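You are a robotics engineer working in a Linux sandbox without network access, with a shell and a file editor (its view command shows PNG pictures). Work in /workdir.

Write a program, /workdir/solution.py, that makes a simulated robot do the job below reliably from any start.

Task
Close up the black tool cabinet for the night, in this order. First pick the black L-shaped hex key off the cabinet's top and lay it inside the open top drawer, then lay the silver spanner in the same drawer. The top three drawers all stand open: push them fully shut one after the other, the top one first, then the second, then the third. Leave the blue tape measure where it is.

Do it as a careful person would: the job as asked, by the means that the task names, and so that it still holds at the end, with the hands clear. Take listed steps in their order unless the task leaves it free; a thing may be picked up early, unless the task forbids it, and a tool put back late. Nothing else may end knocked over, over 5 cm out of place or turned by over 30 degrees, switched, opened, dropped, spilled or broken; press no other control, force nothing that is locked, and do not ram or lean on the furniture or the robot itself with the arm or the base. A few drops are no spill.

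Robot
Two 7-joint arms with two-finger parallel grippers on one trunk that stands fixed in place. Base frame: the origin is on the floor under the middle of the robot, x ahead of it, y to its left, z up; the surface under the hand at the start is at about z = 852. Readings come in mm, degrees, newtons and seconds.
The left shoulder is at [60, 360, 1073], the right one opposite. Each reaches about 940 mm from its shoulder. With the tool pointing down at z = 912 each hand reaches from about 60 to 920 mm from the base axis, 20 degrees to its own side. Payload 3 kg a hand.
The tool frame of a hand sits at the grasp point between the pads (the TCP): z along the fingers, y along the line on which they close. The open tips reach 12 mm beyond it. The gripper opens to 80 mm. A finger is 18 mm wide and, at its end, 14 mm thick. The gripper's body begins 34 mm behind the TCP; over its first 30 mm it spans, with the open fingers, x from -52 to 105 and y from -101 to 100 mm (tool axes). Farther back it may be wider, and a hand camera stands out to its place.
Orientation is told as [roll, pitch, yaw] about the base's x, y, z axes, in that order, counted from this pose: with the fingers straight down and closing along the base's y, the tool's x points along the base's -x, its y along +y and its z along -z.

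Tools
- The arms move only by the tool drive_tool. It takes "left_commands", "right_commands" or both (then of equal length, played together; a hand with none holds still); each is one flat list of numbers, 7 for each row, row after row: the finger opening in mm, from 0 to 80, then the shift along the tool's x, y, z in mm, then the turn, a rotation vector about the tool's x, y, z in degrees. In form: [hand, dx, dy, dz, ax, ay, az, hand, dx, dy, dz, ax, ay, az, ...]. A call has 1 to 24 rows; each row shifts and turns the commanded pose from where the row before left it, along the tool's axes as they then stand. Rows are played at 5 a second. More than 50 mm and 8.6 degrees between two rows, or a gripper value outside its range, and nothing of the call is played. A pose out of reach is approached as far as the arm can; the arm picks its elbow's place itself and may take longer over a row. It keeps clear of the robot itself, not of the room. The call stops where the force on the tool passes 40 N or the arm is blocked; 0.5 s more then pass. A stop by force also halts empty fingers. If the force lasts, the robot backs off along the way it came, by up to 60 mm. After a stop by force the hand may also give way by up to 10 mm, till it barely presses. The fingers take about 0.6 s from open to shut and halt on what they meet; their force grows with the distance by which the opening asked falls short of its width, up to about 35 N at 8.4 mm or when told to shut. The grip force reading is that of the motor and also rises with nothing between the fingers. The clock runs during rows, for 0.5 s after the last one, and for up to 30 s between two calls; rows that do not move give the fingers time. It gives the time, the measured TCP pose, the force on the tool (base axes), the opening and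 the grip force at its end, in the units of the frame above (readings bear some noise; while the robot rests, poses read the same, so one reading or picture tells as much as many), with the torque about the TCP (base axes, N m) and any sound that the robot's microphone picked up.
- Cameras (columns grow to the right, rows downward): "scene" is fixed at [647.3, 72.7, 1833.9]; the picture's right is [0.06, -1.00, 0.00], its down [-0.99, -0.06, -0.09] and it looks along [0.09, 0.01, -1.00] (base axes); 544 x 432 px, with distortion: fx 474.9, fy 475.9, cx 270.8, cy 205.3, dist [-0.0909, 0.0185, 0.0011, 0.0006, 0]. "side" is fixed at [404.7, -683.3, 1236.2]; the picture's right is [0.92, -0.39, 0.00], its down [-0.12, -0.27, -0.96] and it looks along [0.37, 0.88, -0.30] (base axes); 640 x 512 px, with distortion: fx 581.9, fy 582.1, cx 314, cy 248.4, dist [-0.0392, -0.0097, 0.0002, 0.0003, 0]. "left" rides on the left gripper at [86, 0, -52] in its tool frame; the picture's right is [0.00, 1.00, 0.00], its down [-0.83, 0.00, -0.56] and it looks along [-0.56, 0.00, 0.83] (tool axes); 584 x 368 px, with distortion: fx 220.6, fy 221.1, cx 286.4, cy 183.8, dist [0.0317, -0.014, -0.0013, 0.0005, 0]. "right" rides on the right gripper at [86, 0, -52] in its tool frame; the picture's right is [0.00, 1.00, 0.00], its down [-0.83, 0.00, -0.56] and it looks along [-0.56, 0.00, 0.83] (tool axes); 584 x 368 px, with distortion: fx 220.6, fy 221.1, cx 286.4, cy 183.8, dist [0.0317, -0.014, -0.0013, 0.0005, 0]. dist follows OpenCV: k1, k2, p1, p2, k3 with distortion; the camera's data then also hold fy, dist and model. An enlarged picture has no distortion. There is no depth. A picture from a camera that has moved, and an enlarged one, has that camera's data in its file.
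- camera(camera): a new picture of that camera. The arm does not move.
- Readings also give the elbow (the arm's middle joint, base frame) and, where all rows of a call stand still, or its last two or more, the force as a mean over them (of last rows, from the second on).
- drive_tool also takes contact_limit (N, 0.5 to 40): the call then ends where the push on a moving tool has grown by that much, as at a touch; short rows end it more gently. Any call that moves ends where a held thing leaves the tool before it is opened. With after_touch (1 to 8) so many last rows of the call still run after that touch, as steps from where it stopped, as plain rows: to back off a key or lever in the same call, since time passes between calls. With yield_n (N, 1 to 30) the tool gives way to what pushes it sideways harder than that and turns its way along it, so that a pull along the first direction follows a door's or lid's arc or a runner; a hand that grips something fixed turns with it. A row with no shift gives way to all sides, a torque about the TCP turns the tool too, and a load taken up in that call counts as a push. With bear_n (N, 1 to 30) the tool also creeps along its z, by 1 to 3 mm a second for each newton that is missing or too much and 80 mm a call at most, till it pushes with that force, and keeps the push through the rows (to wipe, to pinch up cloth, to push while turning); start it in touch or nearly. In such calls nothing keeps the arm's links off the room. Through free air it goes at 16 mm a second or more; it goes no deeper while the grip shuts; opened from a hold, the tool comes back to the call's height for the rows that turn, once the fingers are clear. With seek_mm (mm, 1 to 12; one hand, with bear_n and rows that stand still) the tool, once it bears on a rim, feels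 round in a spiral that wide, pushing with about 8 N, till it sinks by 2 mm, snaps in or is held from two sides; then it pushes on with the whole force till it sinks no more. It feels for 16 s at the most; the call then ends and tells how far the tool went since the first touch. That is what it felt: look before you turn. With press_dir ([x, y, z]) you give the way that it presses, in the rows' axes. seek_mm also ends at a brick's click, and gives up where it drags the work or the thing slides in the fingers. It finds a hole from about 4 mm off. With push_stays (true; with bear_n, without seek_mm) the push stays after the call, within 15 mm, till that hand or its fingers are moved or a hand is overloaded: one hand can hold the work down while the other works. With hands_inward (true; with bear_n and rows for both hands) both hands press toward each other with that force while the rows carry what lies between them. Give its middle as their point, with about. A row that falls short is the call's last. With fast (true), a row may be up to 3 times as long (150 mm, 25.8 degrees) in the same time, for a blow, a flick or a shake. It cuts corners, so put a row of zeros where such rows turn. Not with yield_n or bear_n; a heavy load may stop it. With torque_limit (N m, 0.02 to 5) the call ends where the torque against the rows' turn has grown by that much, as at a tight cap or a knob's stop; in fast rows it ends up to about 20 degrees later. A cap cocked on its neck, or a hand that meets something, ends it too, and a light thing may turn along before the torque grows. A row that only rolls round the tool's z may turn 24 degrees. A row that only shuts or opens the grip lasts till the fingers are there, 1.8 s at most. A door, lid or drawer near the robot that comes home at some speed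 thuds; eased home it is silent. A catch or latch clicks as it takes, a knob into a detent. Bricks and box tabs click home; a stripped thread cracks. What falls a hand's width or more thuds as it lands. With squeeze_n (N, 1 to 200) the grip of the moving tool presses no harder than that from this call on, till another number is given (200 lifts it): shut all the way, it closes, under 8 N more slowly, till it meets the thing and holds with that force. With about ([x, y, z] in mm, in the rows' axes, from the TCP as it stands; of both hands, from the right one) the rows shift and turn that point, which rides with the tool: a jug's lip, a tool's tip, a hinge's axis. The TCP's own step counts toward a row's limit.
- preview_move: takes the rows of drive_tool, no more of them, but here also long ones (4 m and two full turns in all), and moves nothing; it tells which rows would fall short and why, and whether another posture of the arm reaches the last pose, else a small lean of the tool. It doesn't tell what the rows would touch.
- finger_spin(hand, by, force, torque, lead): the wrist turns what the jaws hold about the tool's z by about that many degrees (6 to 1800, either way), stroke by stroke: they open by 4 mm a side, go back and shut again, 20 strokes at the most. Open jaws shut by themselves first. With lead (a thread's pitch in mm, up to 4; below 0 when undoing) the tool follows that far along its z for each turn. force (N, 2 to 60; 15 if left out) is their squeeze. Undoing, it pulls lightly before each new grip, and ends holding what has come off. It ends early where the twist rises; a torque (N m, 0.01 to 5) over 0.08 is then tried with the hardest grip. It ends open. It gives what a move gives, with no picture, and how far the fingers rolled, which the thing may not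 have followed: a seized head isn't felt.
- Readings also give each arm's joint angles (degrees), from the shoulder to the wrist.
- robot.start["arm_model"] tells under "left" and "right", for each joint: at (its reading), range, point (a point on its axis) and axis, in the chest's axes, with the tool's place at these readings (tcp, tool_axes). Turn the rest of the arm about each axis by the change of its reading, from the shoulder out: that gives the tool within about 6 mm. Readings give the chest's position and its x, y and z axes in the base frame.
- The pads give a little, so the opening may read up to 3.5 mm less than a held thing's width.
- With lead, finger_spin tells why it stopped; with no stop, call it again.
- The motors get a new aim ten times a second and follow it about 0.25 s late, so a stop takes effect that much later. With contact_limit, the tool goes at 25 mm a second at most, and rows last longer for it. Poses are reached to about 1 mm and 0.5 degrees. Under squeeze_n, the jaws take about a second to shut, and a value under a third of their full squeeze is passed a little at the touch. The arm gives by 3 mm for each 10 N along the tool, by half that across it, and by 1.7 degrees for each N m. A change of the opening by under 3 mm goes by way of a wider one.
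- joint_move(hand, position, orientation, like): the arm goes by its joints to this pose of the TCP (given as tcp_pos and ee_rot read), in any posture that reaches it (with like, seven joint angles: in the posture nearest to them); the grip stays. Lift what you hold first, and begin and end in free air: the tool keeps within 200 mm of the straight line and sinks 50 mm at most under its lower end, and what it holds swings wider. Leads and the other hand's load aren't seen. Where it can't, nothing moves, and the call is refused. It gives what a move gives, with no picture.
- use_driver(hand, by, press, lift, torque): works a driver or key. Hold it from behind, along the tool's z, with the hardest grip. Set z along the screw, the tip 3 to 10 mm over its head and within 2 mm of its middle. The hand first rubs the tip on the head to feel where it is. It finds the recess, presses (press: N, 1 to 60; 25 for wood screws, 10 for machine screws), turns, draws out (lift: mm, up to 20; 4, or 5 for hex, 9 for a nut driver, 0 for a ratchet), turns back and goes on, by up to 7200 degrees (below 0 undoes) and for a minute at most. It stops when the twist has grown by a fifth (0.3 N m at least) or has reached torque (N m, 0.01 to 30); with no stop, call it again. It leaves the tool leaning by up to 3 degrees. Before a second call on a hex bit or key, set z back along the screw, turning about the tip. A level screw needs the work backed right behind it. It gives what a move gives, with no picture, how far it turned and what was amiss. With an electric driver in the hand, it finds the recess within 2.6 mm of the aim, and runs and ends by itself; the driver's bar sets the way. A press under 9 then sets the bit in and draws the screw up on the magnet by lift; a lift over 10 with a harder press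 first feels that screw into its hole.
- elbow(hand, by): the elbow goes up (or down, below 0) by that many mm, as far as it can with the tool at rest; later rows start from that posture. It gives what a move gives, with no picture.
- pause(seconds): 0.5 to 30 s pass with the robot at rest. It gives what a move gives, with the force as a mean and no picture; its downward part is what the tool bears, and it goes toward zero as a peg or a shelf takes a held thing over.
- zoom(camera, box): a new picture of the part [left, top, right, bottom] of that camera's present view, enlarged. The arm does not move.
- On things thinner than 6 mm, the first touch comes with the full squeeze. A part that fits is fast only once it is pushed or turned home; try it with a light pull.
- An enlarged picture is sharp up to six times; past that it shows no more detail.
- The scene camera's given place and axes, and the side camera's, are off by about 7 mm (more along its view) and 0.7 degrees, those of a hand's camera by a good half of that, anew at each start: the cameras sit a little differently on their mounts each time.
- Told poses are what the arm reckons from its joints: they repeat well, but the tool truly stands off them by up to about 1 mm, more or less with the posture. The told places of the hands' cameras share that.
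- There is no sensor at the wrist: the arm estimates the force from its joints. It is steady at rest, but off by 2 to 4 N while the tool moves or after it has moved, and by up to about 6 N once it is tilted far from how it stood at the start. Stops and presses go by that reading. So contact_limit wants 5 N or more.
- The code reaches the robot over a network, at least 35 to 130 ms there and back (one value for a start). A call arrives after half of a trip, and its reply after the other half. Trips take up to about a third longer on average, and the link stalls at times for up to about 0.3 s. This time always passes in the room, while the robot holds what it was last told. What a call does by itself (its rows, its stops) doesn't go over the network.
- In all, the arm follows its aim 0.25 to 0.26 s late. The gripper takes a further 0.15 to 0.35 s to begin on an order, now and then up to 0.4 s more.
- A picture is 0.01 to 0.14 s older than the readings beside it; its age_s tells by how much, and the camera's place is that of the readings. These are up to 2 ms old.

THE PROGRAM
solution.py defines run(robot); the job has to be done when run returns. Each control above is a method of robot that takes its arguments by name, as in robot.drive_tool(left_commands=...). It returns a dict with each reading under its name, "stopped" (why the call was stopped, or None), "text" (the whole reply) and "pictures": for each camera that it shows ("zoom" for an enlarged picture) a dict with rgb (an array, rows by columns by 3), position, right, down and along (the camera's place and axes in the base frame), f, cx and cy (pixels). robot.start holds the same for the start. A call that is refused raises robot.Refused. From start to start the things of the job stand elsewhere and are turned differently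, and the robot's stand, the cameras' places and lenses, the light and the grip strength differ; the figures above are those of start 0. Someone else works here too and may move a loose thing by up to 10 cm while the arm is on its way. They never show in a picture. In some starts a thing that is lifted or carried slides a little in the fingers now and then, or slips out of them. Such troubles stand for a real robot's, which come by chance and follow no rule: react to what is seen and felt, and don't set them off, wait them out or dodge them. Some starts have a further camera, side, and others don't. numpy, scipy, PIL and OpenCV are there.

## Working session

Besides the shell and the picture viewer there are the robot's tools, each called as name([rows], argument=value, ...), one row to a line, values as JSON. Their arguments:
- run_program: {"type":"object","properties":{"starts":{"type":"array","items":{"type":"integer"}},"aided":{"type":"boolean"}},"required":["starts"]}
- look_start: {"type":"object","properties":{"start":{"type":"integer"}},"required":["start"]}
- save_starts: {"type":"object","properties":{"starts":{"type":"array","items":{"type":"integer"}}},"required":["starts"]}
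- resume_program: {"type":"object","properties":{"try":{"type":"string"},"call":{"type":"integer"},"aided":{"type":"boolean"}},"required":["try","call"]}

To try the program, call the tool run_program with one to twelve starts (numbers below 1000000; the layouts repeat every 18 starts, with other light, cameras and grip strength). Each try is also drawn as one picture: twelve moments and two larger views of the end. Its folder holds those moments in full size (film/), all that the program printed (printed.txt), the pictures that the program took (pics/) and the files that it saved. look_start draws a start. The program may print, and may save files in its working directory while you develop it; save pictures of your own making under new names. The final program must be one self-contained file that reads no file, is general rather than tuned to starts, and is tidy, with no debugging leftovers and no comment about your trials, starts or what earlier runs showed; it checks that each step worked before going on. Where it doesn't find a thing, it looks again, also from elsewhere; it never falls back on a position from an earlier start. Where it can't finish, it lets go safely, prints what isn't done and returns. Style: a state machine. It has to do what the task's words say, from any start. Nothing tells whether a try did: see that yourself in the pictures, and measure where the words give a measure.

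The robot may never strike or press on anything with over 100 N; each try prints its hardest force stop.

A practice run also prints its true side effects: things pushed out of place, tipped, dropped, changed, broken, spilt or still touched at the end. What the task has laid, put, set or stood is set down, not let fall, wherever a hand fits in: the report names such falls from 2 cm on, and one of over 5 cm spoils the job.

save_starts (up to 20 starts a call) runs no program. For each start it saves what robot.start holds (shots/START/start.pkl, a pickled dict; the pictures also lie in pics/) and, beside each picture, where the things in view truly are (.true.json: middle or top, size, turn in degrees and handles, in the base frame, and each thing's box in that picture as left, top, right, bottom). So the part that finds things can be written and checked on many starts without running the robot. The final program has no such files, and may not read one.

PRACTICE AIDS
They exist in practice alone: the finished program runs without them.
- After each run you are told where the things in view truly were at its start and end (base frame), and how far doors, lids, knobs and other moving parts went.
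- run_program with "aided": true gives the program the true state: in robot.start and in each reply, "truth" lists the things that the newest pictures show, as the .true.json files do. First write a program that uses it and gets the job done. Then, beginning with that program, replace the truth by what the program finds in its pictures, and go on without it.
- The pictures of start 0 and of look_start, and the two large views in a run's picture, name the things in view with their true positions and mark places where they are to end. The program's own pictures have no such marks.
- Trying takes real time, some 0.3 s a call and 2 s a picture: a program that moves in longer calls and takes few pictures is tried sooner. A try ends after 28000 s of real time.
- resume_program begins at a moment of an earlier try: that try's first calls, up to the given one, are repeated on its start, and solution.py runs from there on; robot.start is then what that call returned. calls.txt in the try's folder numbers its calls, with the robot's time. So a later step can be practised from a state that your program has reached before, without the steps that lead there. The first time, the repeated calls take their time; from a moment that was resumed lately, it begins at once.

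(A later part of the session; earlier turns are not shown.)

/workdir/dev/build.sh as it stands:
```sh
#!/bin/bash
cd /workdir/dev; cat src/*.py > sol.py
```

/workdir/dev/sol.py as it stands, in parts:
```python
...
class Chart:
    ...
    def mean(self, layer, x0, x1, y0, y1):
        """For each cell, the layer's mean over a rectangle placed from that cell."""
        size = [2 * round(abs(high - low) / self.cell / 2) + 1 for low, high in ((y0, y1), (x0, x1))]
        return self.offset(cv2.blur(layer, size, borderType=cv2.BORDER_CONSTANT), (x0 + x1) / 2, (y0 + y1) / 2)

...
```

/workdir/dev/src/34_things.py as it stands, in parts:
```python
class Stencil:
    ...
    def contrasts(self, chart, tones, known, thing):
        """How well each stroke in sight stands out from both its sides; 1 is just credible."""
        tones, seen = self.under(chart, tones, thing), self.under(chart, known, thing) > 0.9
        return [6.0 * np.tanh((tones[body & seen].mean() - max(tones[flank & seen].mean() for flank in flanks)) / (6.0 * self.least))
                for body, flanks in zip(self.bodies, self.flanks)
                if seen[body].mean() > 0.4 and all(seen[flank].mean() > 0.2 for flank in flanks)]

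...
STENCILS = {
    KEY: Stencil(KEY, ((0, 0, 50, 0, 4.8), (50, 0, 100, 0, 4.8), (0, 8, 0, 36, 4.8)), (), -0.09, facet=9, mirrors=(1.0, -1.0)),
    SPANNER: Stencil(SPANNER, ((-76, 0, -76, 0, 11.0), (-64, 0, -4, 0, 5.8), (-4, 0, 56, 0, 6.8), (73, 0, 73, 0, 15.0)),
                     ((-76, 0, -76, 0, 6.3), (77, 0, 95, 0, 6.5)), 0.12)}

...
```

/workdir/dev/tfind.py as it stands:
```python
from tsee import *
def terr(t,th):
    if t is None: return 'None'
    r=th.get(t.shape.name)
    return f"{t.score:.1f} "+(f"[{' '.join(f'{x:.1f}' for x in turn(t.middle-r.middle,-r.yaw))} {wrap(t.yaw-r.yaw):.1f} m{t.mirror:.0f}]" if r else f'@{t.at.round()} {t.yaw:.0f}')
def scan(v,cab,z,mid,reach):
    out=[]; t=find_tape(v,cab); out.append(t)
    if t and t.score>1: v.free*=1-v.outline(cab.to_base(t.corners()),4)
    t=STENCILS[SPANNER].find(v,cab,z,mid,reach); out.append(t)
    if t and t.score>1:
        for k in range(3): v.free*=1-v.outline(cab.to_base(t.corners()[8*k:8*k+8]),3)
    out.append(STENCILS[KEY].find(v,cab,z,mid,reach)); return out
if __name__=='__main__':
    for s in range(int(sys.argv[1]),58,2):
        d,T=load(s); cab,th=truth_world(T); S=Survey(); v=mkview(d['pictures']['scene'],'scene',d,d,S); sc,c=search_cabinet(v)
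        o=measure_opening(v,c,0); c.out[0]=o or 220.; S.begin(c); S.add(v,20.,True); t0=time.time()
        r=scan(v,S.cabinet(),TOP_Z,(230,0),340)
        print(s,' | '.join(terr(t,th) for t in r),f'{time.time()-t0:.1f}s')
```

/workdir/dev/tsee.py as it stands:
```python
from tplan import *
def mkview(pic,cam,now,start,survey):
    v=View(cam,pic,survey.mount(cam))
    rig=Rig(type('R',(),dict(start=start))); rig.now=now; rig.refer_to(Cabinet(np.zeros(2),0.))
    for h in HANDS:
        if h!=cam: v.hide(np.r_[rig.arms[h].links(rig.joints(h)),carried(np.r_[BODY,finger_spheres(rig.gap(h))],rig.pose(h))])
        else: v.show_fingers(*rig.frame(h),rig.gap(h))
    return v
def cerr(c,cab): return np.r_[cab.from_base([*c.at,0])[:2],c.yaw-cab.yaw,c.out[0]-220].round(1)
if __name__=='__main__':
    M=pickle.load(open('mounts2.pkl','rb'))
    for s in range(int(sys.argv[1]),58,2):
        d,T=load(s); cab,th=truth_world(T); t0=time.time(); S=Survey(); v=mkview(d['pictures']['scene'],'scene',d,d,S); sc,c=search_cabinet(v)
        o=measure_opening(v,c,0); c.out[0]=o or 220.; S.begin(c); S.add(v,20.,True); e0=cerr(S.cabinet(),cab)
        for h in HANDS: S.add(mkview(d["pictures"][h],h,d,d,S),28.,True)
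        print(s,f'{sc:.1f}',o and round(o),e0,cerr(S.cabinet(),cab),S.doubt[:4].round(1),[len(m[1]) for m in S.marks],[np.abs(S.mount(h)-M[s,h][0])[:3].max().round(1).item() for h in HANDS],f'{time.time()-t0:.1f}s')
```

```bash
cd /workdir/dev; python3 - <<'EOF'
p='src/34_things.py'; s=open(p).read()
s=s.replace('''        return [min(5.0, (tones[body & seen].mean() - max(tones[flank & seen].mean() for flank in flanks)) / self.least)
''','''        return [6.0 * np.tanh((tones[body & seen].mean() - max(tones[flank & seen].mean() for flank in flanks)) / (6.0 * self.least))
''').replace("(), -0.08, facet=9","(), -0.09, facet=9").replace("(77, 0, 95, 0, 6.5)), 0.11)","(77, 0, 95, 0, 6.5)), 0.12)")
open(p,'w').write(s)
EOF
./build.sh; (python3 tfind.py 0 > o1.txt & python3 tfind.py 1 > o2.txt; wait); cat o1.txt o2.txt | sort -n | cut -c1-140
```

```text
0 1.5 [1.6 1.2 0.0 m1] | 3.7 [-0.7 1.2 0.2 m1] | 1.8 [-0.2 2.8 -0.1 m1] 1.4s
1 1.5 @[246. -78.] 180 | 3.7 [4.3 2.6 -0.3 m1] | 2.9 [0.9 0.3 -0.4 m1] 1.4s
2 1.5 @[250. 132.] 180 | 3.7 [-0.3 0.0 0.2 m1] | 2.0 [-0.6 -2.5 -0.6 m1] 1.4s
3 1.5 @[280.  51.] 180 | 3.5 [1.9 -0.3 0.6 m1] | 2.6 [1.6 2.7 0.1 m1] 1.4s
4 1.5 [1.0 -1.0 0.0 m1] | 3.5 [0.3 -0.1 -0.2 m1] | 2.5 [-0.8 4.2 0.0 m1] 1.3s
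5 1.6 [3.1 -3.7 0.0 m1] | 3.5 [-1.1 -2.9 -0.2 m1] | 2.2 [-3.1 -4.1 0.1 m1] 1.4s
6 1.5 @[311.  50.] 180 | 3.4 [0.4 -0.9 -0.0 m1] | 2.1 [-0.9 1.9 0.9 m1] 1.4s
7 1.5 @[251. 116.] 180 | 4.1 [-2.4 -3.0 0.1 m1] | 2.4 [-0.0 -0.3 -0.3 m1] 1.4s
8 1.5 @[380.  50.] 176 | 3.4 [-1.6 -0.8 -0.3 m1] | 2.1 [1.2 -1.7 -0.6 m1] 1.4s
9 1.6 @[250. -39.] 180 | 3.1 [0.8 -1.6 -0.2 m1] | 3.3 [0.3 -1.9 0.6 m1] 1.4s
10 1.6 @[251. 196.] 180 | 3.8 [1.2 -1.4 -0.4 m1] | 2.3 [-0.1 1.0 0.1 m1] 1.3s
11 1.5 @[282.  52.] 184 | 3.2 [-0.7 -1.4 0.0 m1] | 2.6 [-0.0 2.1 0.4 m1] 1.4s
12 1.5 @[248. -94.] 180 | 3.1 [0.5 1.1 1.0 m1] | 1.7 [0.1 1.9 -0.3 m1] 1.3s
13 1.6 [1.5 -3.5 0.0 m1] | 3.8 [-1.7 -2.2 -0.7 m1] | 3.2 [0.0 1.8 0.9 m1] 1.4s
14 1.6 [1.5 1.5 0.0 m1] | 4.2 [1.5 -1.6 0.5 m1] | 0.1 [-3.4 -181.9 139.8 m1] 1.4s
15 1.5 @[250.  15.] 180 | 4.1 [1.4 -2.1 -0.2 m1] | 2.0 [3.9 1.9 0.4 m1] 1.3s
16 1.5 @[248. 150.] 180 | 4.0 [-1.6 0.3 0.6 m1] | 1.1 [-1.5 -1.2 0.6 m1] 1.4s
17 1.5 @[248. -12.] 180 | 4.1 [-0.4 -0.7 -0.2 m1] | 2.8 [-0.5 1.6 -0.7 m1] 1.4s
18 1.5 [1.6 1.2 0.0 m1] | 4.0 [0.4 0.9 -0.1 m1] | 1.5 [-0.3 3.5 0.3 m1] 1.4s
19 1.5 @[248. -80.] 184 | 3.5 [0.3 0.6 -0.2 m1] | 2.4 [1.5 -1.6 -0.1 m1] 1.4s
20 1.5 @[251. 130.] 180 | 3.9 [0.4 -1.6 0.3 m1] | 1.4 [-0.2 -3.4 -0.4 m1] 1.3s
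21 1.5 @[280.  50.] 180 | 3.2 [0.4 0.2 0.4 m1] | 2.4 [0.1 3.8 -0.1 m1] 1.3s
22 1.5 @[221.  52.] 180 | 3.7 [0.5 -0.4 -0.1 m1] | 2.9 [1.0 1.6 0.1 m1] 1.5s
23 1.5 [3.1 -0.7 0.0 m1] | 1.9 [-3.1 -1.6 0.7 m1] | 2.1 [1.3 -1.2 0.2 m1] 1.4s
24 1.6 [2.1 -0.3 0.0 m1] | 4.3 [-0.1 -0.2 0.3 m1] | 1.0 [-0.0 -0.9 1.7 m1] 1.4s
25 1.5 @[250. 114.] 180 | 4.6 [-0.8 -0.2 0.1 m1] | 2.7 [1.6 -1.3 -0.3 m1] 1.4s
26 1.5 @[378.  50.] 180 | 2.5 [-2.2 -1.6 -0.2 m1] | 1.6 [0.7 -2.7 -0.4 m1] 1.3s
27 1.6 @[248. -39.] 180 | 3.3 [0.2 -1.9 -0.4 m1] | 3.4 [1.2 -2.4 0.1 m1] 1.3s
28 1.5 [3.0 -5.5 -4.0 m1] | 3.9 [-4.5 -0.3 -0.4 m1] | 2.1 [0.2 -5.4 0.2 m1] 1.3s
29 1.5 @[286.  51.] 180 | 3.4 [-2.8 0.3 -0.3 m1] | 2.9 [1.4 0.7 0.0 m1] 1.3s
30 1.6 @[248. -96.] 180 | 3.6 [-2.1 0.4 0.9 m1] | 3.0 [2.9 1.9 0.2 m1] 1.4s
31 1.6 @[248. -88.] 180 | 3.5 [-0.0 -1.5 -0.9 m1] | 2.9 [1.1 -0.1 0.7 m1] 1.4s
32 1.5 @[248. 150.] 180 | 3.9 [0.9 1.1 -0.1 m1] | 3.0 [-0.6 1.6 0.5 m1] 1.4s
33 1.5 @[248.  14.] 180 | 3.2 [1.8 -1.7 -0.6 m1] | 2.9 [3.6 0.1 0.3 m1] 1.4s
34 1.5 @[250. 152.] 180 | 4.0 [-0.7 -0.7 0.9 m1] | 1.7 [-0.1 -0.9 -0.1 m1] 1.4s
35 1.6 @[248. -12.] 180 | 4.2 [0.4 -1.4 0.0 m1] | 2.2 [-0.4 0.5 0.1 m1] 1.4s
36 1.5 [3.4 -2.0 0.0 m1] | 3.6 [2.0 4.2 1.2 m1] | 1.3 [-1.0 1.3 0.5 m1] 1.3s
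37 1.5 @[251. -78.] 180 | 4.0 [1.9 0.3 0.3 m1] | 2.7 [-1.5 -0.8 -0.3 m1] 1.3s
38 1.6 @[251. 132.] 180 | 4.6 [0.9 -0.6 0.7 m1] | 3.3 [4.1 0.1 0.1 m1] 1.3s
39 1.5 @[280.  52.] 180 | 3.8 [0.6 -0.3 0.4 m1] | 2.8 [-0.6 3.2 0.4 m1] 1.3s
40 1.5 [2.5 0.5 4.0 m1] | 3.8 [1.3 -2.2 0.0 m1] | 3.0 [-1.5 3.6 0.8 m1] 1.4s
41 1.5 [3.1 -0.7 0.0 m1] | 3.1 [3.1 -0.9 -0.7 m1] | 2.1 [-2.5 -1.3 0.2 m1] 1.4s
42 1.4 @[311.  50.] 176 | 3.9 [0.0 -0.8 0.1 m1] | 2.2 [-0.6 1.1 0.4 m1] 1.4s
43 1.6 @[251. 114.] 180 | 3.7 [-2.9 -0.4 0.4 m1] | 2.2 [0.9 0.7 -0.7 m1] 1.4s
44 1.6 @[380.  52.] 180 | 2.4 [0.8 -2.2 -0.5 m1] | 2.3 [0.4 0.6 -0.1 m1] 1.3s
45 1.6 @[248. -38.] 180 | 3.0 [-1.1 -0.9 -0.3 m1] | 3.0 [0.0 -2.7 -0.0 m1] 1.4s
46 1.5 @[248. 196.] 180 | 4.2 [-1.0 -0.9 -0.4 m1] | 2.3 [1.0 3.4 0.5 m1] 1.3s
47 1.5 @[282.  51.] 180 | 3.6 [-0.7 -1.4 -0.3 m1] | 2.7 [0.8 1.8 0.5 m1] 1.4s
48 1.6 [3.0 -4.0 0.0 m1] | 4.0 [3.1 1.3 0.8 m1] | 2.5 [2.4 2.8 -0.1 m1] 1.3s
49 1.5 @[251. -88.] 180 | 4.1 [-2.2 -0.5 -0.6 m1] | 2.3 [1.0 -0.0 0.9 m1] 1.4s
50 1.6 [1.5 -3.0 0.0 m1] | 4.0 [0.5 0.9 0.5 m1] | 3.0 [2.9 2.6 0.5 m1] 1.3s
51 1.5 @[248.  15.] 180 | 3.2 [-1.5 -2.1 0.3 m1] | 2.2 [-0.6 -0.9 -0.9 m1] 1.4s
52 1.5 [1.5 0.5 0.0 m1] | 4.2 [-1.4 -0.4 0.7 m1] | 1.5 [-3.1 -1.3 0.6 m1] 1.4s
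53 1.6 @[248.  -9.] 180 | 4.1 [-0.1 -0.3 0.3 m1] | 2.9 [3.4 1.7 0.3 m1] 1.4s
54 1.5 [1.6 -3.3 4.0 m1] | 3.2 [0.9 1.6 0.2 m1] | 2.3 [0.9 0.0 -0.6 m1] 1.4s
55 1.6 @[250. -81.] 180 | 3.3 [-2.1 0.6 -0.1 m1] | 2.2 [2.3 -0.9 0.2 m1] 1.4s
56 1.5 [1.5 0.0 0.0 m1] | 4.4 [0.9 0.2 0.0 m1] | 2.5 [0.3 -1.5 -0.8 m1] 1.3s
57 1.5 @[280.  54.] 184 | 4.2 [0.9 -2.1 0.5 m1] | 3.0 [0.6 1.6 -0.2 m1] 1.4s
```

```bash
cd /workdir/runs; for s in 0 2; do echo "--- $s"; awk '/== SHUT/{n++} n>=2' 007_start$s/log.txt | sed 's/np.float64//g; s/F changed by as much as was asked/CONTACT/; s/\.[0-9]\{6,\}//g' | cut -c1-150; done
```

```text
--- 0
== SHUT t200 call120
  #121 pic12 camera scene
  OPENING 1 100
  PUSH Push(hand='right', drawer=1, b=(-200.0), yaw=0.0, pitches=(-35.0, -45.0), length=(130), cost=(23), swivel=0.0) [-47.3 -200.0 820.6 0.0 -45.0]
  #122 t202 l J p[-103.2 94.9 973.5 -9.2 -28.4] F[-0 1 -0] g0.0 q[45 19 -12 112 -33 44 93] dq[1 -0 -1 0 0 -0 -0]  
  #123 t204 l J p[-88.2 189.1 1030.7 -18.1 -21.1] F[-1 0 1] g0.0 q[33 -1 -5 129 -26 42 73] dq[5 -0 -4 0 -0 0 0]  
  #124 t205 l J p[-73.0 283.0 1088.3 -26.8 -14.0] F[-1 1 1] g0.0 q[19 -18 2 139 -11 49 46] dq[0 -0 0 -0 0 0 0]  
  #125 t208 l J p[-57.8 377.2 1146.0 -35.8 -6.9] F[-0 -0 0] g0.0 q[-32 -41 36 140 23 70 0] dq[-1 -0 1 -0 1 0 -1]  
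  #126 t209 l J p[-42.6 471.9 1203.1 -44.9 -0.2] F[-1 -1 -1] g0.0 q[-44 -48 30 135 22 89 -23] dq[1 0 -1 0 -1 -0 1]  
  #128 t213 r 3 p[-703.7 -126.7 1203.5 -74.9 -0.3] F[-0 1 -1] g0.0 q[-29 -40 -1 136 -1 84 0]   
  #129 t214 r J p[-615.8 -138.7 1140.3 -62.6 -5.8] F[-2 -0 0] g0.0 q[-18 -36 -0 144 -0 66 0] dq[0 0 -0 -0 -0 0 0]  
  #130 t215 r J p[-527.8 -151.3 1076.6 -49.8 -11.6] F[-1 -1 -0] g0.0 q[-8 -25 -0 146 1 47 -4] dq[0 0 -0 -0 0 0 -0]  
  #131 t216 r J p[-440.2 -164.1 1013.1 -37.6 -17.2] F[-1 -0 0] g0.0 q[-2 -9 0 144 5 28 -13] dq[-2 0 2 -0 0 1 0]  
  #132 t218 r J p[-352.6 -175.4 950.3 -24.9 -23.4] F[1 -1 0] g0.0 q[-5 9 10 136 18 14 -32] dq[-0 -0 0 0 -1 -0 0]  
  #133 t219 r J p[-265.2 -187.8 886.5 -12.2 -29.0] F[-1 -0 -1] g0.0 q[-13 28 23 121 22 7 -48] dq[0 -0 -0 -0 1 0 -1]  
  #134 t221 r J p[-177.3 -200.2 823.5 -0.0 -34.9] F[0 0 -0] g0.0 q[-8 47 23 100 34 10 -73] dq[-1 0 1 0 -2 -0 2]  
  #137 t227 r 9 p[-69.2 -200.0 819.9 0.1 -44.5] F[-5 -1 1] g0.0 q[-2 63 26 76 32 10 -72]   
  #138 t231 r 22 p[-47.8 -199.9 821.7 0.0 -45.1] F[-0 -1 0] g0.0 q[1 66 24 70 31 12 -69]  stopped in row 19 (right hand): CONTACT ['heard: click']
  #140 t234 r 6 p[-117.3 -199.4 821.6 -0.1 -45.1] F[1 -1 -0] g0.0 q[-12 58 34 89 34 4 -80]   
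== SHUT t235 call141
  #142 pic13 camera scene
  OPENING 2 101
  PUSH Push(hand='right', drawer=2, b=(-150.0), yaw=12.0, pitches=(-45.0, -55.0), length=(131), cost=(31), swivel=15.0) [-50.1 -150.0 724.5 12.0 -55.0
  #143 t238 r J p[-180.5 -149.6 822.2 0.0 -45.1] F[1 0 -0] g0.0 q[-28 57 40 110 -30 -9 -26] dq[-1 1 1 -0 -1 1 0]  
  #144 t240 r J p[-181.1 -150.7 727.0 12.1 -45.0] F[0 -0 -0] g0.0 q[-31 73 46 102 -10 -1 -67] dq[-0 0 0 -0 -1 0 0]  
  #147 t246 r 9 p[-70.4 -149.7 723.9 11.7 -54.3] F[-2 -1 -0] g0.0 q[-21 90 55 75 -11 5 -72]   
  #148 t251 r 22 p[-50.4 -150.2 725.5 12.2 -55.1] F[-0 -1 0] g0.0 q[-18 92 56 68 -11 8 -73]  stopped in row 20 (right hand): CONTACT ['heard: click']
  #150 t254 r 6 p[-120.2 -149.5 724.9 12.2 -55.0] F[-0 -0 -1] g0.0 q[-30 88 55 89 -13 0 -74]   
== INSPECT t255 call151
  #152 t257 r J p[-203.4 -146.6 793.0 -0.2 -47.3] F[1 -1 -0] g0.0 q[-26 59 31 108 -55 -16 -3] dq[-1 0 1 0 1 0 -1]  
  #153 t259 r J p[-286.5 -142.9 861.8 -12.6 -39.4] F[1 -2 -0] g0.0 q[-25 34 27 132 -31 -17 -6] dq[-1 0 1 0 1 0 -1]  
  #154 t260 r J p[-370.1 -139.9 929.8 -25.0 -31.6] F[1 -1 1] g0.0 q[-48 12 53 147 5 -5 -24] dq[-1 0 0 0 -2 -0 2]  
  #155 t263 r J p[-452.9 -136.0 998.3 -37.5 -23.6] F[0 -1 0] g0.0 q[4 -13 -4 154 8 16 -14] dq[0 -0 -0 -0 0 0 -0]  
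  #156 t264 r J p[-537.1 -133.9 1066.3 -50.2 -16.0] F[2 -0 -2] g0.0 q[-6 -30 -2 154 -0 40 -3] dq[1 -0 -1 0 -1 -0 1]  
  #157 t266 r J p[-620.6 -129.5 1135.1 -62.5 -7.8] F[1 -0 1] g0.0 q[-17 -39 -0 147 -0 64 0] dq[0 -0 -0 -0 -0 0 0]  
  #158 t267 r J p[-703.3 -126.2 1202.8 -75.0 -0.3] F[1 -1 -1] g0.0 q[-29 -40 -1 136 -0 84 0] dq[1 -0 -1 0 -0 -0 0]  
  #160 pic14 camera scene
  OPENING 0 0.0
  OPENING 1 0.0
  OPENING 2 0.0
Done: both tools lie in the top drawer and the drawers are shut.
--- 2
== SHUT t234 call142
  #143 pic13 camera scene
  OPENING 1 99
  PUSH Push(hand='left', drawer=1, b=(-200.0), yaw=-12.0, pitches=(-45.0, -45.0), length=(129), cost=(35), swivel=0.0) [-49.9 -200.0 820.6 -12.0 -45.0
  #144 t236 r J p[-148.3 109.9 957.5 -4.2 -29.8] F[-1 -0 -4] g0.0 q[57 12 -18 128 -43 24 81] dq[-0 -0 0 0 -1 -0 1]  
  #145 t238 r J p[-177.5 19.6 998.2 -8.6 -24.8] F[-1 -1 -3] g0.0 q[29 -4 5 140 -34 29 71] dq[-1 0 1 0 -0 -0 0]  
  #146 t239 r J p[-207.4 -70.4 1038.9 -12.8 -19.5] F[-1 -1 -2] g0.0 q[21 -20 6 150 -17 36 52] dq[-1 -0 1 0 1 -0 -1]  
  #147 t240 r J p[-237.7 -161.0 1079.9 -16.8 -14.7] F[2 -0 -1] g0.0 q[14 -34 3 154 -8 48 39] dq[-1 -0 1 0 1 -0 -1]  
  #148 t242 r J p[-266.1 -250.3 1121.1 -21.1 -9.8] F[-0 -2 -1] g0.0 q[2 -43 1 152 -4 62 26] dq[-0 0 0 -0 0 -0 -0]  
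  #149 t243 r J p[-296.6 -340.6 1162.1 -25.8 -4.8] F[-1 -0 -2] g0.0 q[-13 -45 -0 146 -1 74 12] dq[0 -0 -0 -0 0 0 -0]  
  #150 t244 r J p[-325.1 -430.4 1202.9 -30.0 -0.1] F[1 -0 -1] g0.0 q[-30 -40 -0 136 0 84 0] dq[0 -0 -0 0 0 -0 0]  
  #152 t248 l 3 p[-325.0 629.0 1202.8 30.1 0.2] F[-0 0 -1] g0.0 q[-29 -40 -1 136 -0 84 1]   
  #153 t249 l J p[-310.8 519.6 1189.1 24.3 0.1] F[0 0 -2] g0.0 q[-11 -45 0 141 -0 84 13] dq[-0 -0 0 0 -0 -0 0]  
  #154 t251 l J p[-295.7 410.6 1176.1 18.1 0.1] F[0 0 -0] g0.0 q[8 -42 0 142 0 81 26] dq[-1 -0 1 0 0 -0 -0]  
  #155 t252 l J p[-281.9 301.4 1162.9 12.0 0.0] F[-1 -1 -1] g0.0 q[24 -34 1 138 1 76 36] dq[-1 0 1 -0 1 -0 -1]  
  #156 t253 l J p[-267.5 193.5 1149.8 6.2 0.4] F[-1 -1 -1] g0.0 q[36 -21 1 129 1 72 43] dq[-1 0 1 -0 1 0 -0]  
  #157 t254 l J p[-252.9 84.2 1136.6 0.2 0.0] F[-0 -0 -1] g0.0 q[39 -6 7 116 1 70 45] dq[-7 0 7 -0 1 0 -0]  
  #158 t256 l J p[-238.9 -24.8 1123.4 -6.0 0.0] F[0 0 -0] g0.0 q[50 10 2 98 -0 72 46] dq[-2 -0 2 0 -0 -0 0]  
  #159 t258 l J p[-224.7 -133.2 1109.6 -11.7 -0.1] F[0 1 -0] g0.0 q[56 31 1 70 -1 80 45] dq[-0 -0 1 0 -1 -0 1]  
  #160 t259 l J p[-209.3 -155.0 1014.0 -12.1 -15.0] F[1 -1 -0] g0.0 q[60 31 -3 85 -12 53 52] dq[-0 -0 1 0 -0 -0 0]  
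  #161 t260 l J p[-194.4 -177.9 917.7 -12.2 -30.0] F[-0 -1 -1] g0.0 q[65 40 -8 89 -31 34 71] dq[0 -0 -0 0 0 -0 -0]  
  #162 t262 l J p[-179.9 -200.1 820.7 -12.0 -45.2] F[-0 -1 1] g0.0 q[69 55 -14 80 -59 27 101] dq[0 -0 -1 0 -0 -0 0]  
  #165 t268 l 9 p[-72.0 -200.0 820.3 -11.9 -44.6] F[-4 1 1] g0.0 q[57 68 -8 58 -50 30 83]   
  #166 t272 l 22 p[-51.0 -200.2 821.2 -11.6 -44.9] F[-1 -2 0] g0.0 q[55 72 -7 51 -48 31 79]  stopped in row 19 (left hand): CONTACT ['heard: click']
  #168 t275 l 6 p[-120.1 -199.9 820.4 -11.9 -45.4] F[0 -1 1] g0.0 q[63 61 -12 70 -54 27 92]   
== SHUT t276 call169
  #170 pic14 camera scene
  OPENING 2 100
  PUSH Push(hand='left', drawer=2, b=(50.0), yaw=12.0, pitches=(-45.0, -55.0), length=(130), cost=(27), swivel=0.0) [-50.1 50.0 724.5 12.0 -55.0]
  #171 t278 l J p[-120.6 -199.3 918.2 -11.9 -45.3] F[-1 -1 1] g0.0 q[62 50 -10 76 -51 31 85] dq[-0 -0 1 0 -1 0 0]  
  #172 t279 l J p[-120.6 -199.0 1013.6 -12.0 -45.2] F[-0 -1 -0] g0.0 q[63 42 -10 76 -44 36 76] dq[-0 -0 0 -0 -0 0 -0]  
  #173 t280 l J p[-121.3 -199.2 1109.7 -11.9 -45.2] F[-1 -0 0] g0.0 q[62 37 -7 71 -40 45 68] dq[-1 -0 2 -0 -1 1 0]  
  #174 t282 l J p[-156.2 -151.2 1110.3 -12.0 -22.6] F[2 -0 -0] g0.0 q[58 31 -3 75 -16 59 50] dq[-0 -0 1 0 -0 -0 -0]  
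  #175 t283 l J p[-193.1 -104.1 1110.5 -11.8 -0.2] F[-1 -0 0] g0.0 q[52 29 2 72 -1 78 41] dq[-1 -0 2 1 -1 -1 0]  
  #176 t284 l J p[-187.1 -26.6 1110.3 0.1 0.2] F[-1 0 0] g0.0 q[49 17 -1 90 0 73 48] dq[0 -0 -1 0 0 0 -0]  
  #177 t286 l J p[-180.5 50.1 1109.8 12.0 0.2] F[1 -1 -1] g0.0 q[46 8 -3 103 1 69 54] dq[3 -0 -3 0 1 -0 -1]  
  #178 t287 l J p[-180.4 50.3 1109.9 12.0 -22.4] F[1 -0 -2] g0.0 q[50 2 -2 114 -24 54 72] dq[1 -0 -1 0 0 -0 -0]  
  #179 t288 l J p[-180.3 49.6 1110.3 12.2 -44.9] F[0 -1 -1] g0.0 q[52 -0 -0 121 -55 50 97] dq[3 0 -3 -0 0 0 0]  
  #180 t290 l J p[-180.4 50.1 1014.4 11.9 -45.0] F[1 -2 -0] g0.0 q[58 7 -8 125 -63 43 108] dq[-2 -0 2 0 -0 0 0]  
  #181 t292 l J p[-180.1 49.7 918.4 12.1 -44.9] F[0 -1 0] g0.0 q[106 33 -61 128 -40 19 103] dq[-0 0 0 -0 0 0 -0]  
  #182 t293 l J p[-180.4 50.4 822.4 12.1 -45.0] F[1 -2 0] g0.0 q[104 50 -56 126 -27 8 103] dq[1 0 -0 0 2 0 -2]  
  #183 t295 l J p[-179.8 49.6 726.8 12.1 -44.7] F[2 -1 -1] g0.0 q[102 68 -49 121 5 2 86] dq[-0 -0 0 -0 0 -0 -1]  
  #186 t301 l 9 p[-71.0 50.2 725.1 11.8 -54.8] F[-2 -2 -0] g0.0 q[95 83 -56 105 6 3 88]   
  #187 t306 l 22 p[-51.2 49.3 725.8 12.3 -54.9] F[-2 -1 2] g0.0 q[92 84 -56 101 6 3 87]  stopped in row 20 (left hand): CONTACT ['heard: click']
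  #189 t308 l 6 p[-121.6 50.2 724.9 12.2 -55.2] F[2 -2 -1] g0.0 q[103 82 -56 112 8 3 90]   
== INSPECT t310 call190
  #191 t311 l J p[-121.4 50.0 821.3 12.3 -55.1] F[0 -1 -0] g0.0 q[106 69 -61 120 -2 4 89] dq[0 0 0 0 2 0 -1]  
  #192 t312 l J p[-121.0 49.9 917.6 12.0 -55.0] F[1 -1 -0] g0.0 q[107 51 -67 123 -30 11 101] dq[0 0 -0 0 1 -1 -1]  
  #193 t314 l J p[-121.0 50.0 1014.0 12.4 -55.3] F[0 -3 1] g0.0 q[102 25 -61 120 -58 30 109] dq[-1 -0 1 -0 -1 1 0]  
  #194 t316 l J p[-120.7 50.8 1110.3 12.6 -55.0] F[0 -2 -1] g0.0 q[54 6 -6 116 -68 49 104] dq[-1 0 1 -0 0 0 -0]  
  #195 t318 l J p[-120.8 50.3 1110.0 12.1 -27.4] F[1 -1 -1] g0.0 q[48 8 -4 108 -28 52 72] dq[-1 0 1 -0 0 0 -0]  
  #196 t319 l J p[-121.1 50.6 1110.1 12.4 -0.2] F[1 -0 -2] g0.0 q[41 16 -2 92 0 72 52] dq[1 -0 -1 0 0 0 -0]  
  #197 t321 l J p[-155.9 147.1 1125.9 15.2 -0.1] F[0 -1 -1] g0.0 q[37 0 -4 110 -0 70 49] dq[3 -0 -3 0 -0 -0 0]  
  #198 t323 l J p[-188.5 242.2 1141.4 18.2 0.1] F[0 -1 -1] g0.0 q[28 -14 -1 123 -0 70 45] dq[1 0 -1 -0 -0 0 0]  
  #199 t324 l J p[-222.8 338.8 1155.9 20.9 0.0] F[0 -1 -0] g0.0 q[17 -26 0 133 0 73 38] dq[-0 -0 0 0 0 -0 -0]  
  #200 t325 l J p[-257.5 435.8 1171.7 24.2 0.0] F[-0 -0 -0] g0.0 q[3 -36 0 138 0 78 28] dq[-1 -0 0 0 0 -0 -0]  
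  #201 t326 l J p[-291.2 532.5 1187.3 27.0 0.0] F[1 -1 -1] g0.0 q[-12 -41 -0 139 0 82 14] dq[0 -0 -0 0 0 -0 -0]  
  #202 t328 l J p[-324.7 629.1 1203.0 30.0 0.2] F[2 -0 0] g0.0 q[-29 -40 -1 136 -0 84 0] dq[1 0 -1 -0 -0 0 1]  
  #203 t329 l J p[-325.0 628.8 1202.9 30.0 -0.1] F[-0 -0 -1] g0.0 q[-29 -40 -1 136 -0 84 1] dq[1 -0 -1 0 -1 -0 1]  
  #204 t330 l J p[-325.0 628.8 1202.9 30.0 -0.1] F[-0 -0 -1] g0.0 q[-29 -40 -1 136 -0 84 1] dq[1 -0 -1 0 -1 -0 1]  
  #206 pic15 camera scene
  OPENING 0 0.0
  OPENING 1 0.0
  OPENING 2 0.0
Done: both tools lie in the top drawer and the drawers are shut.
```

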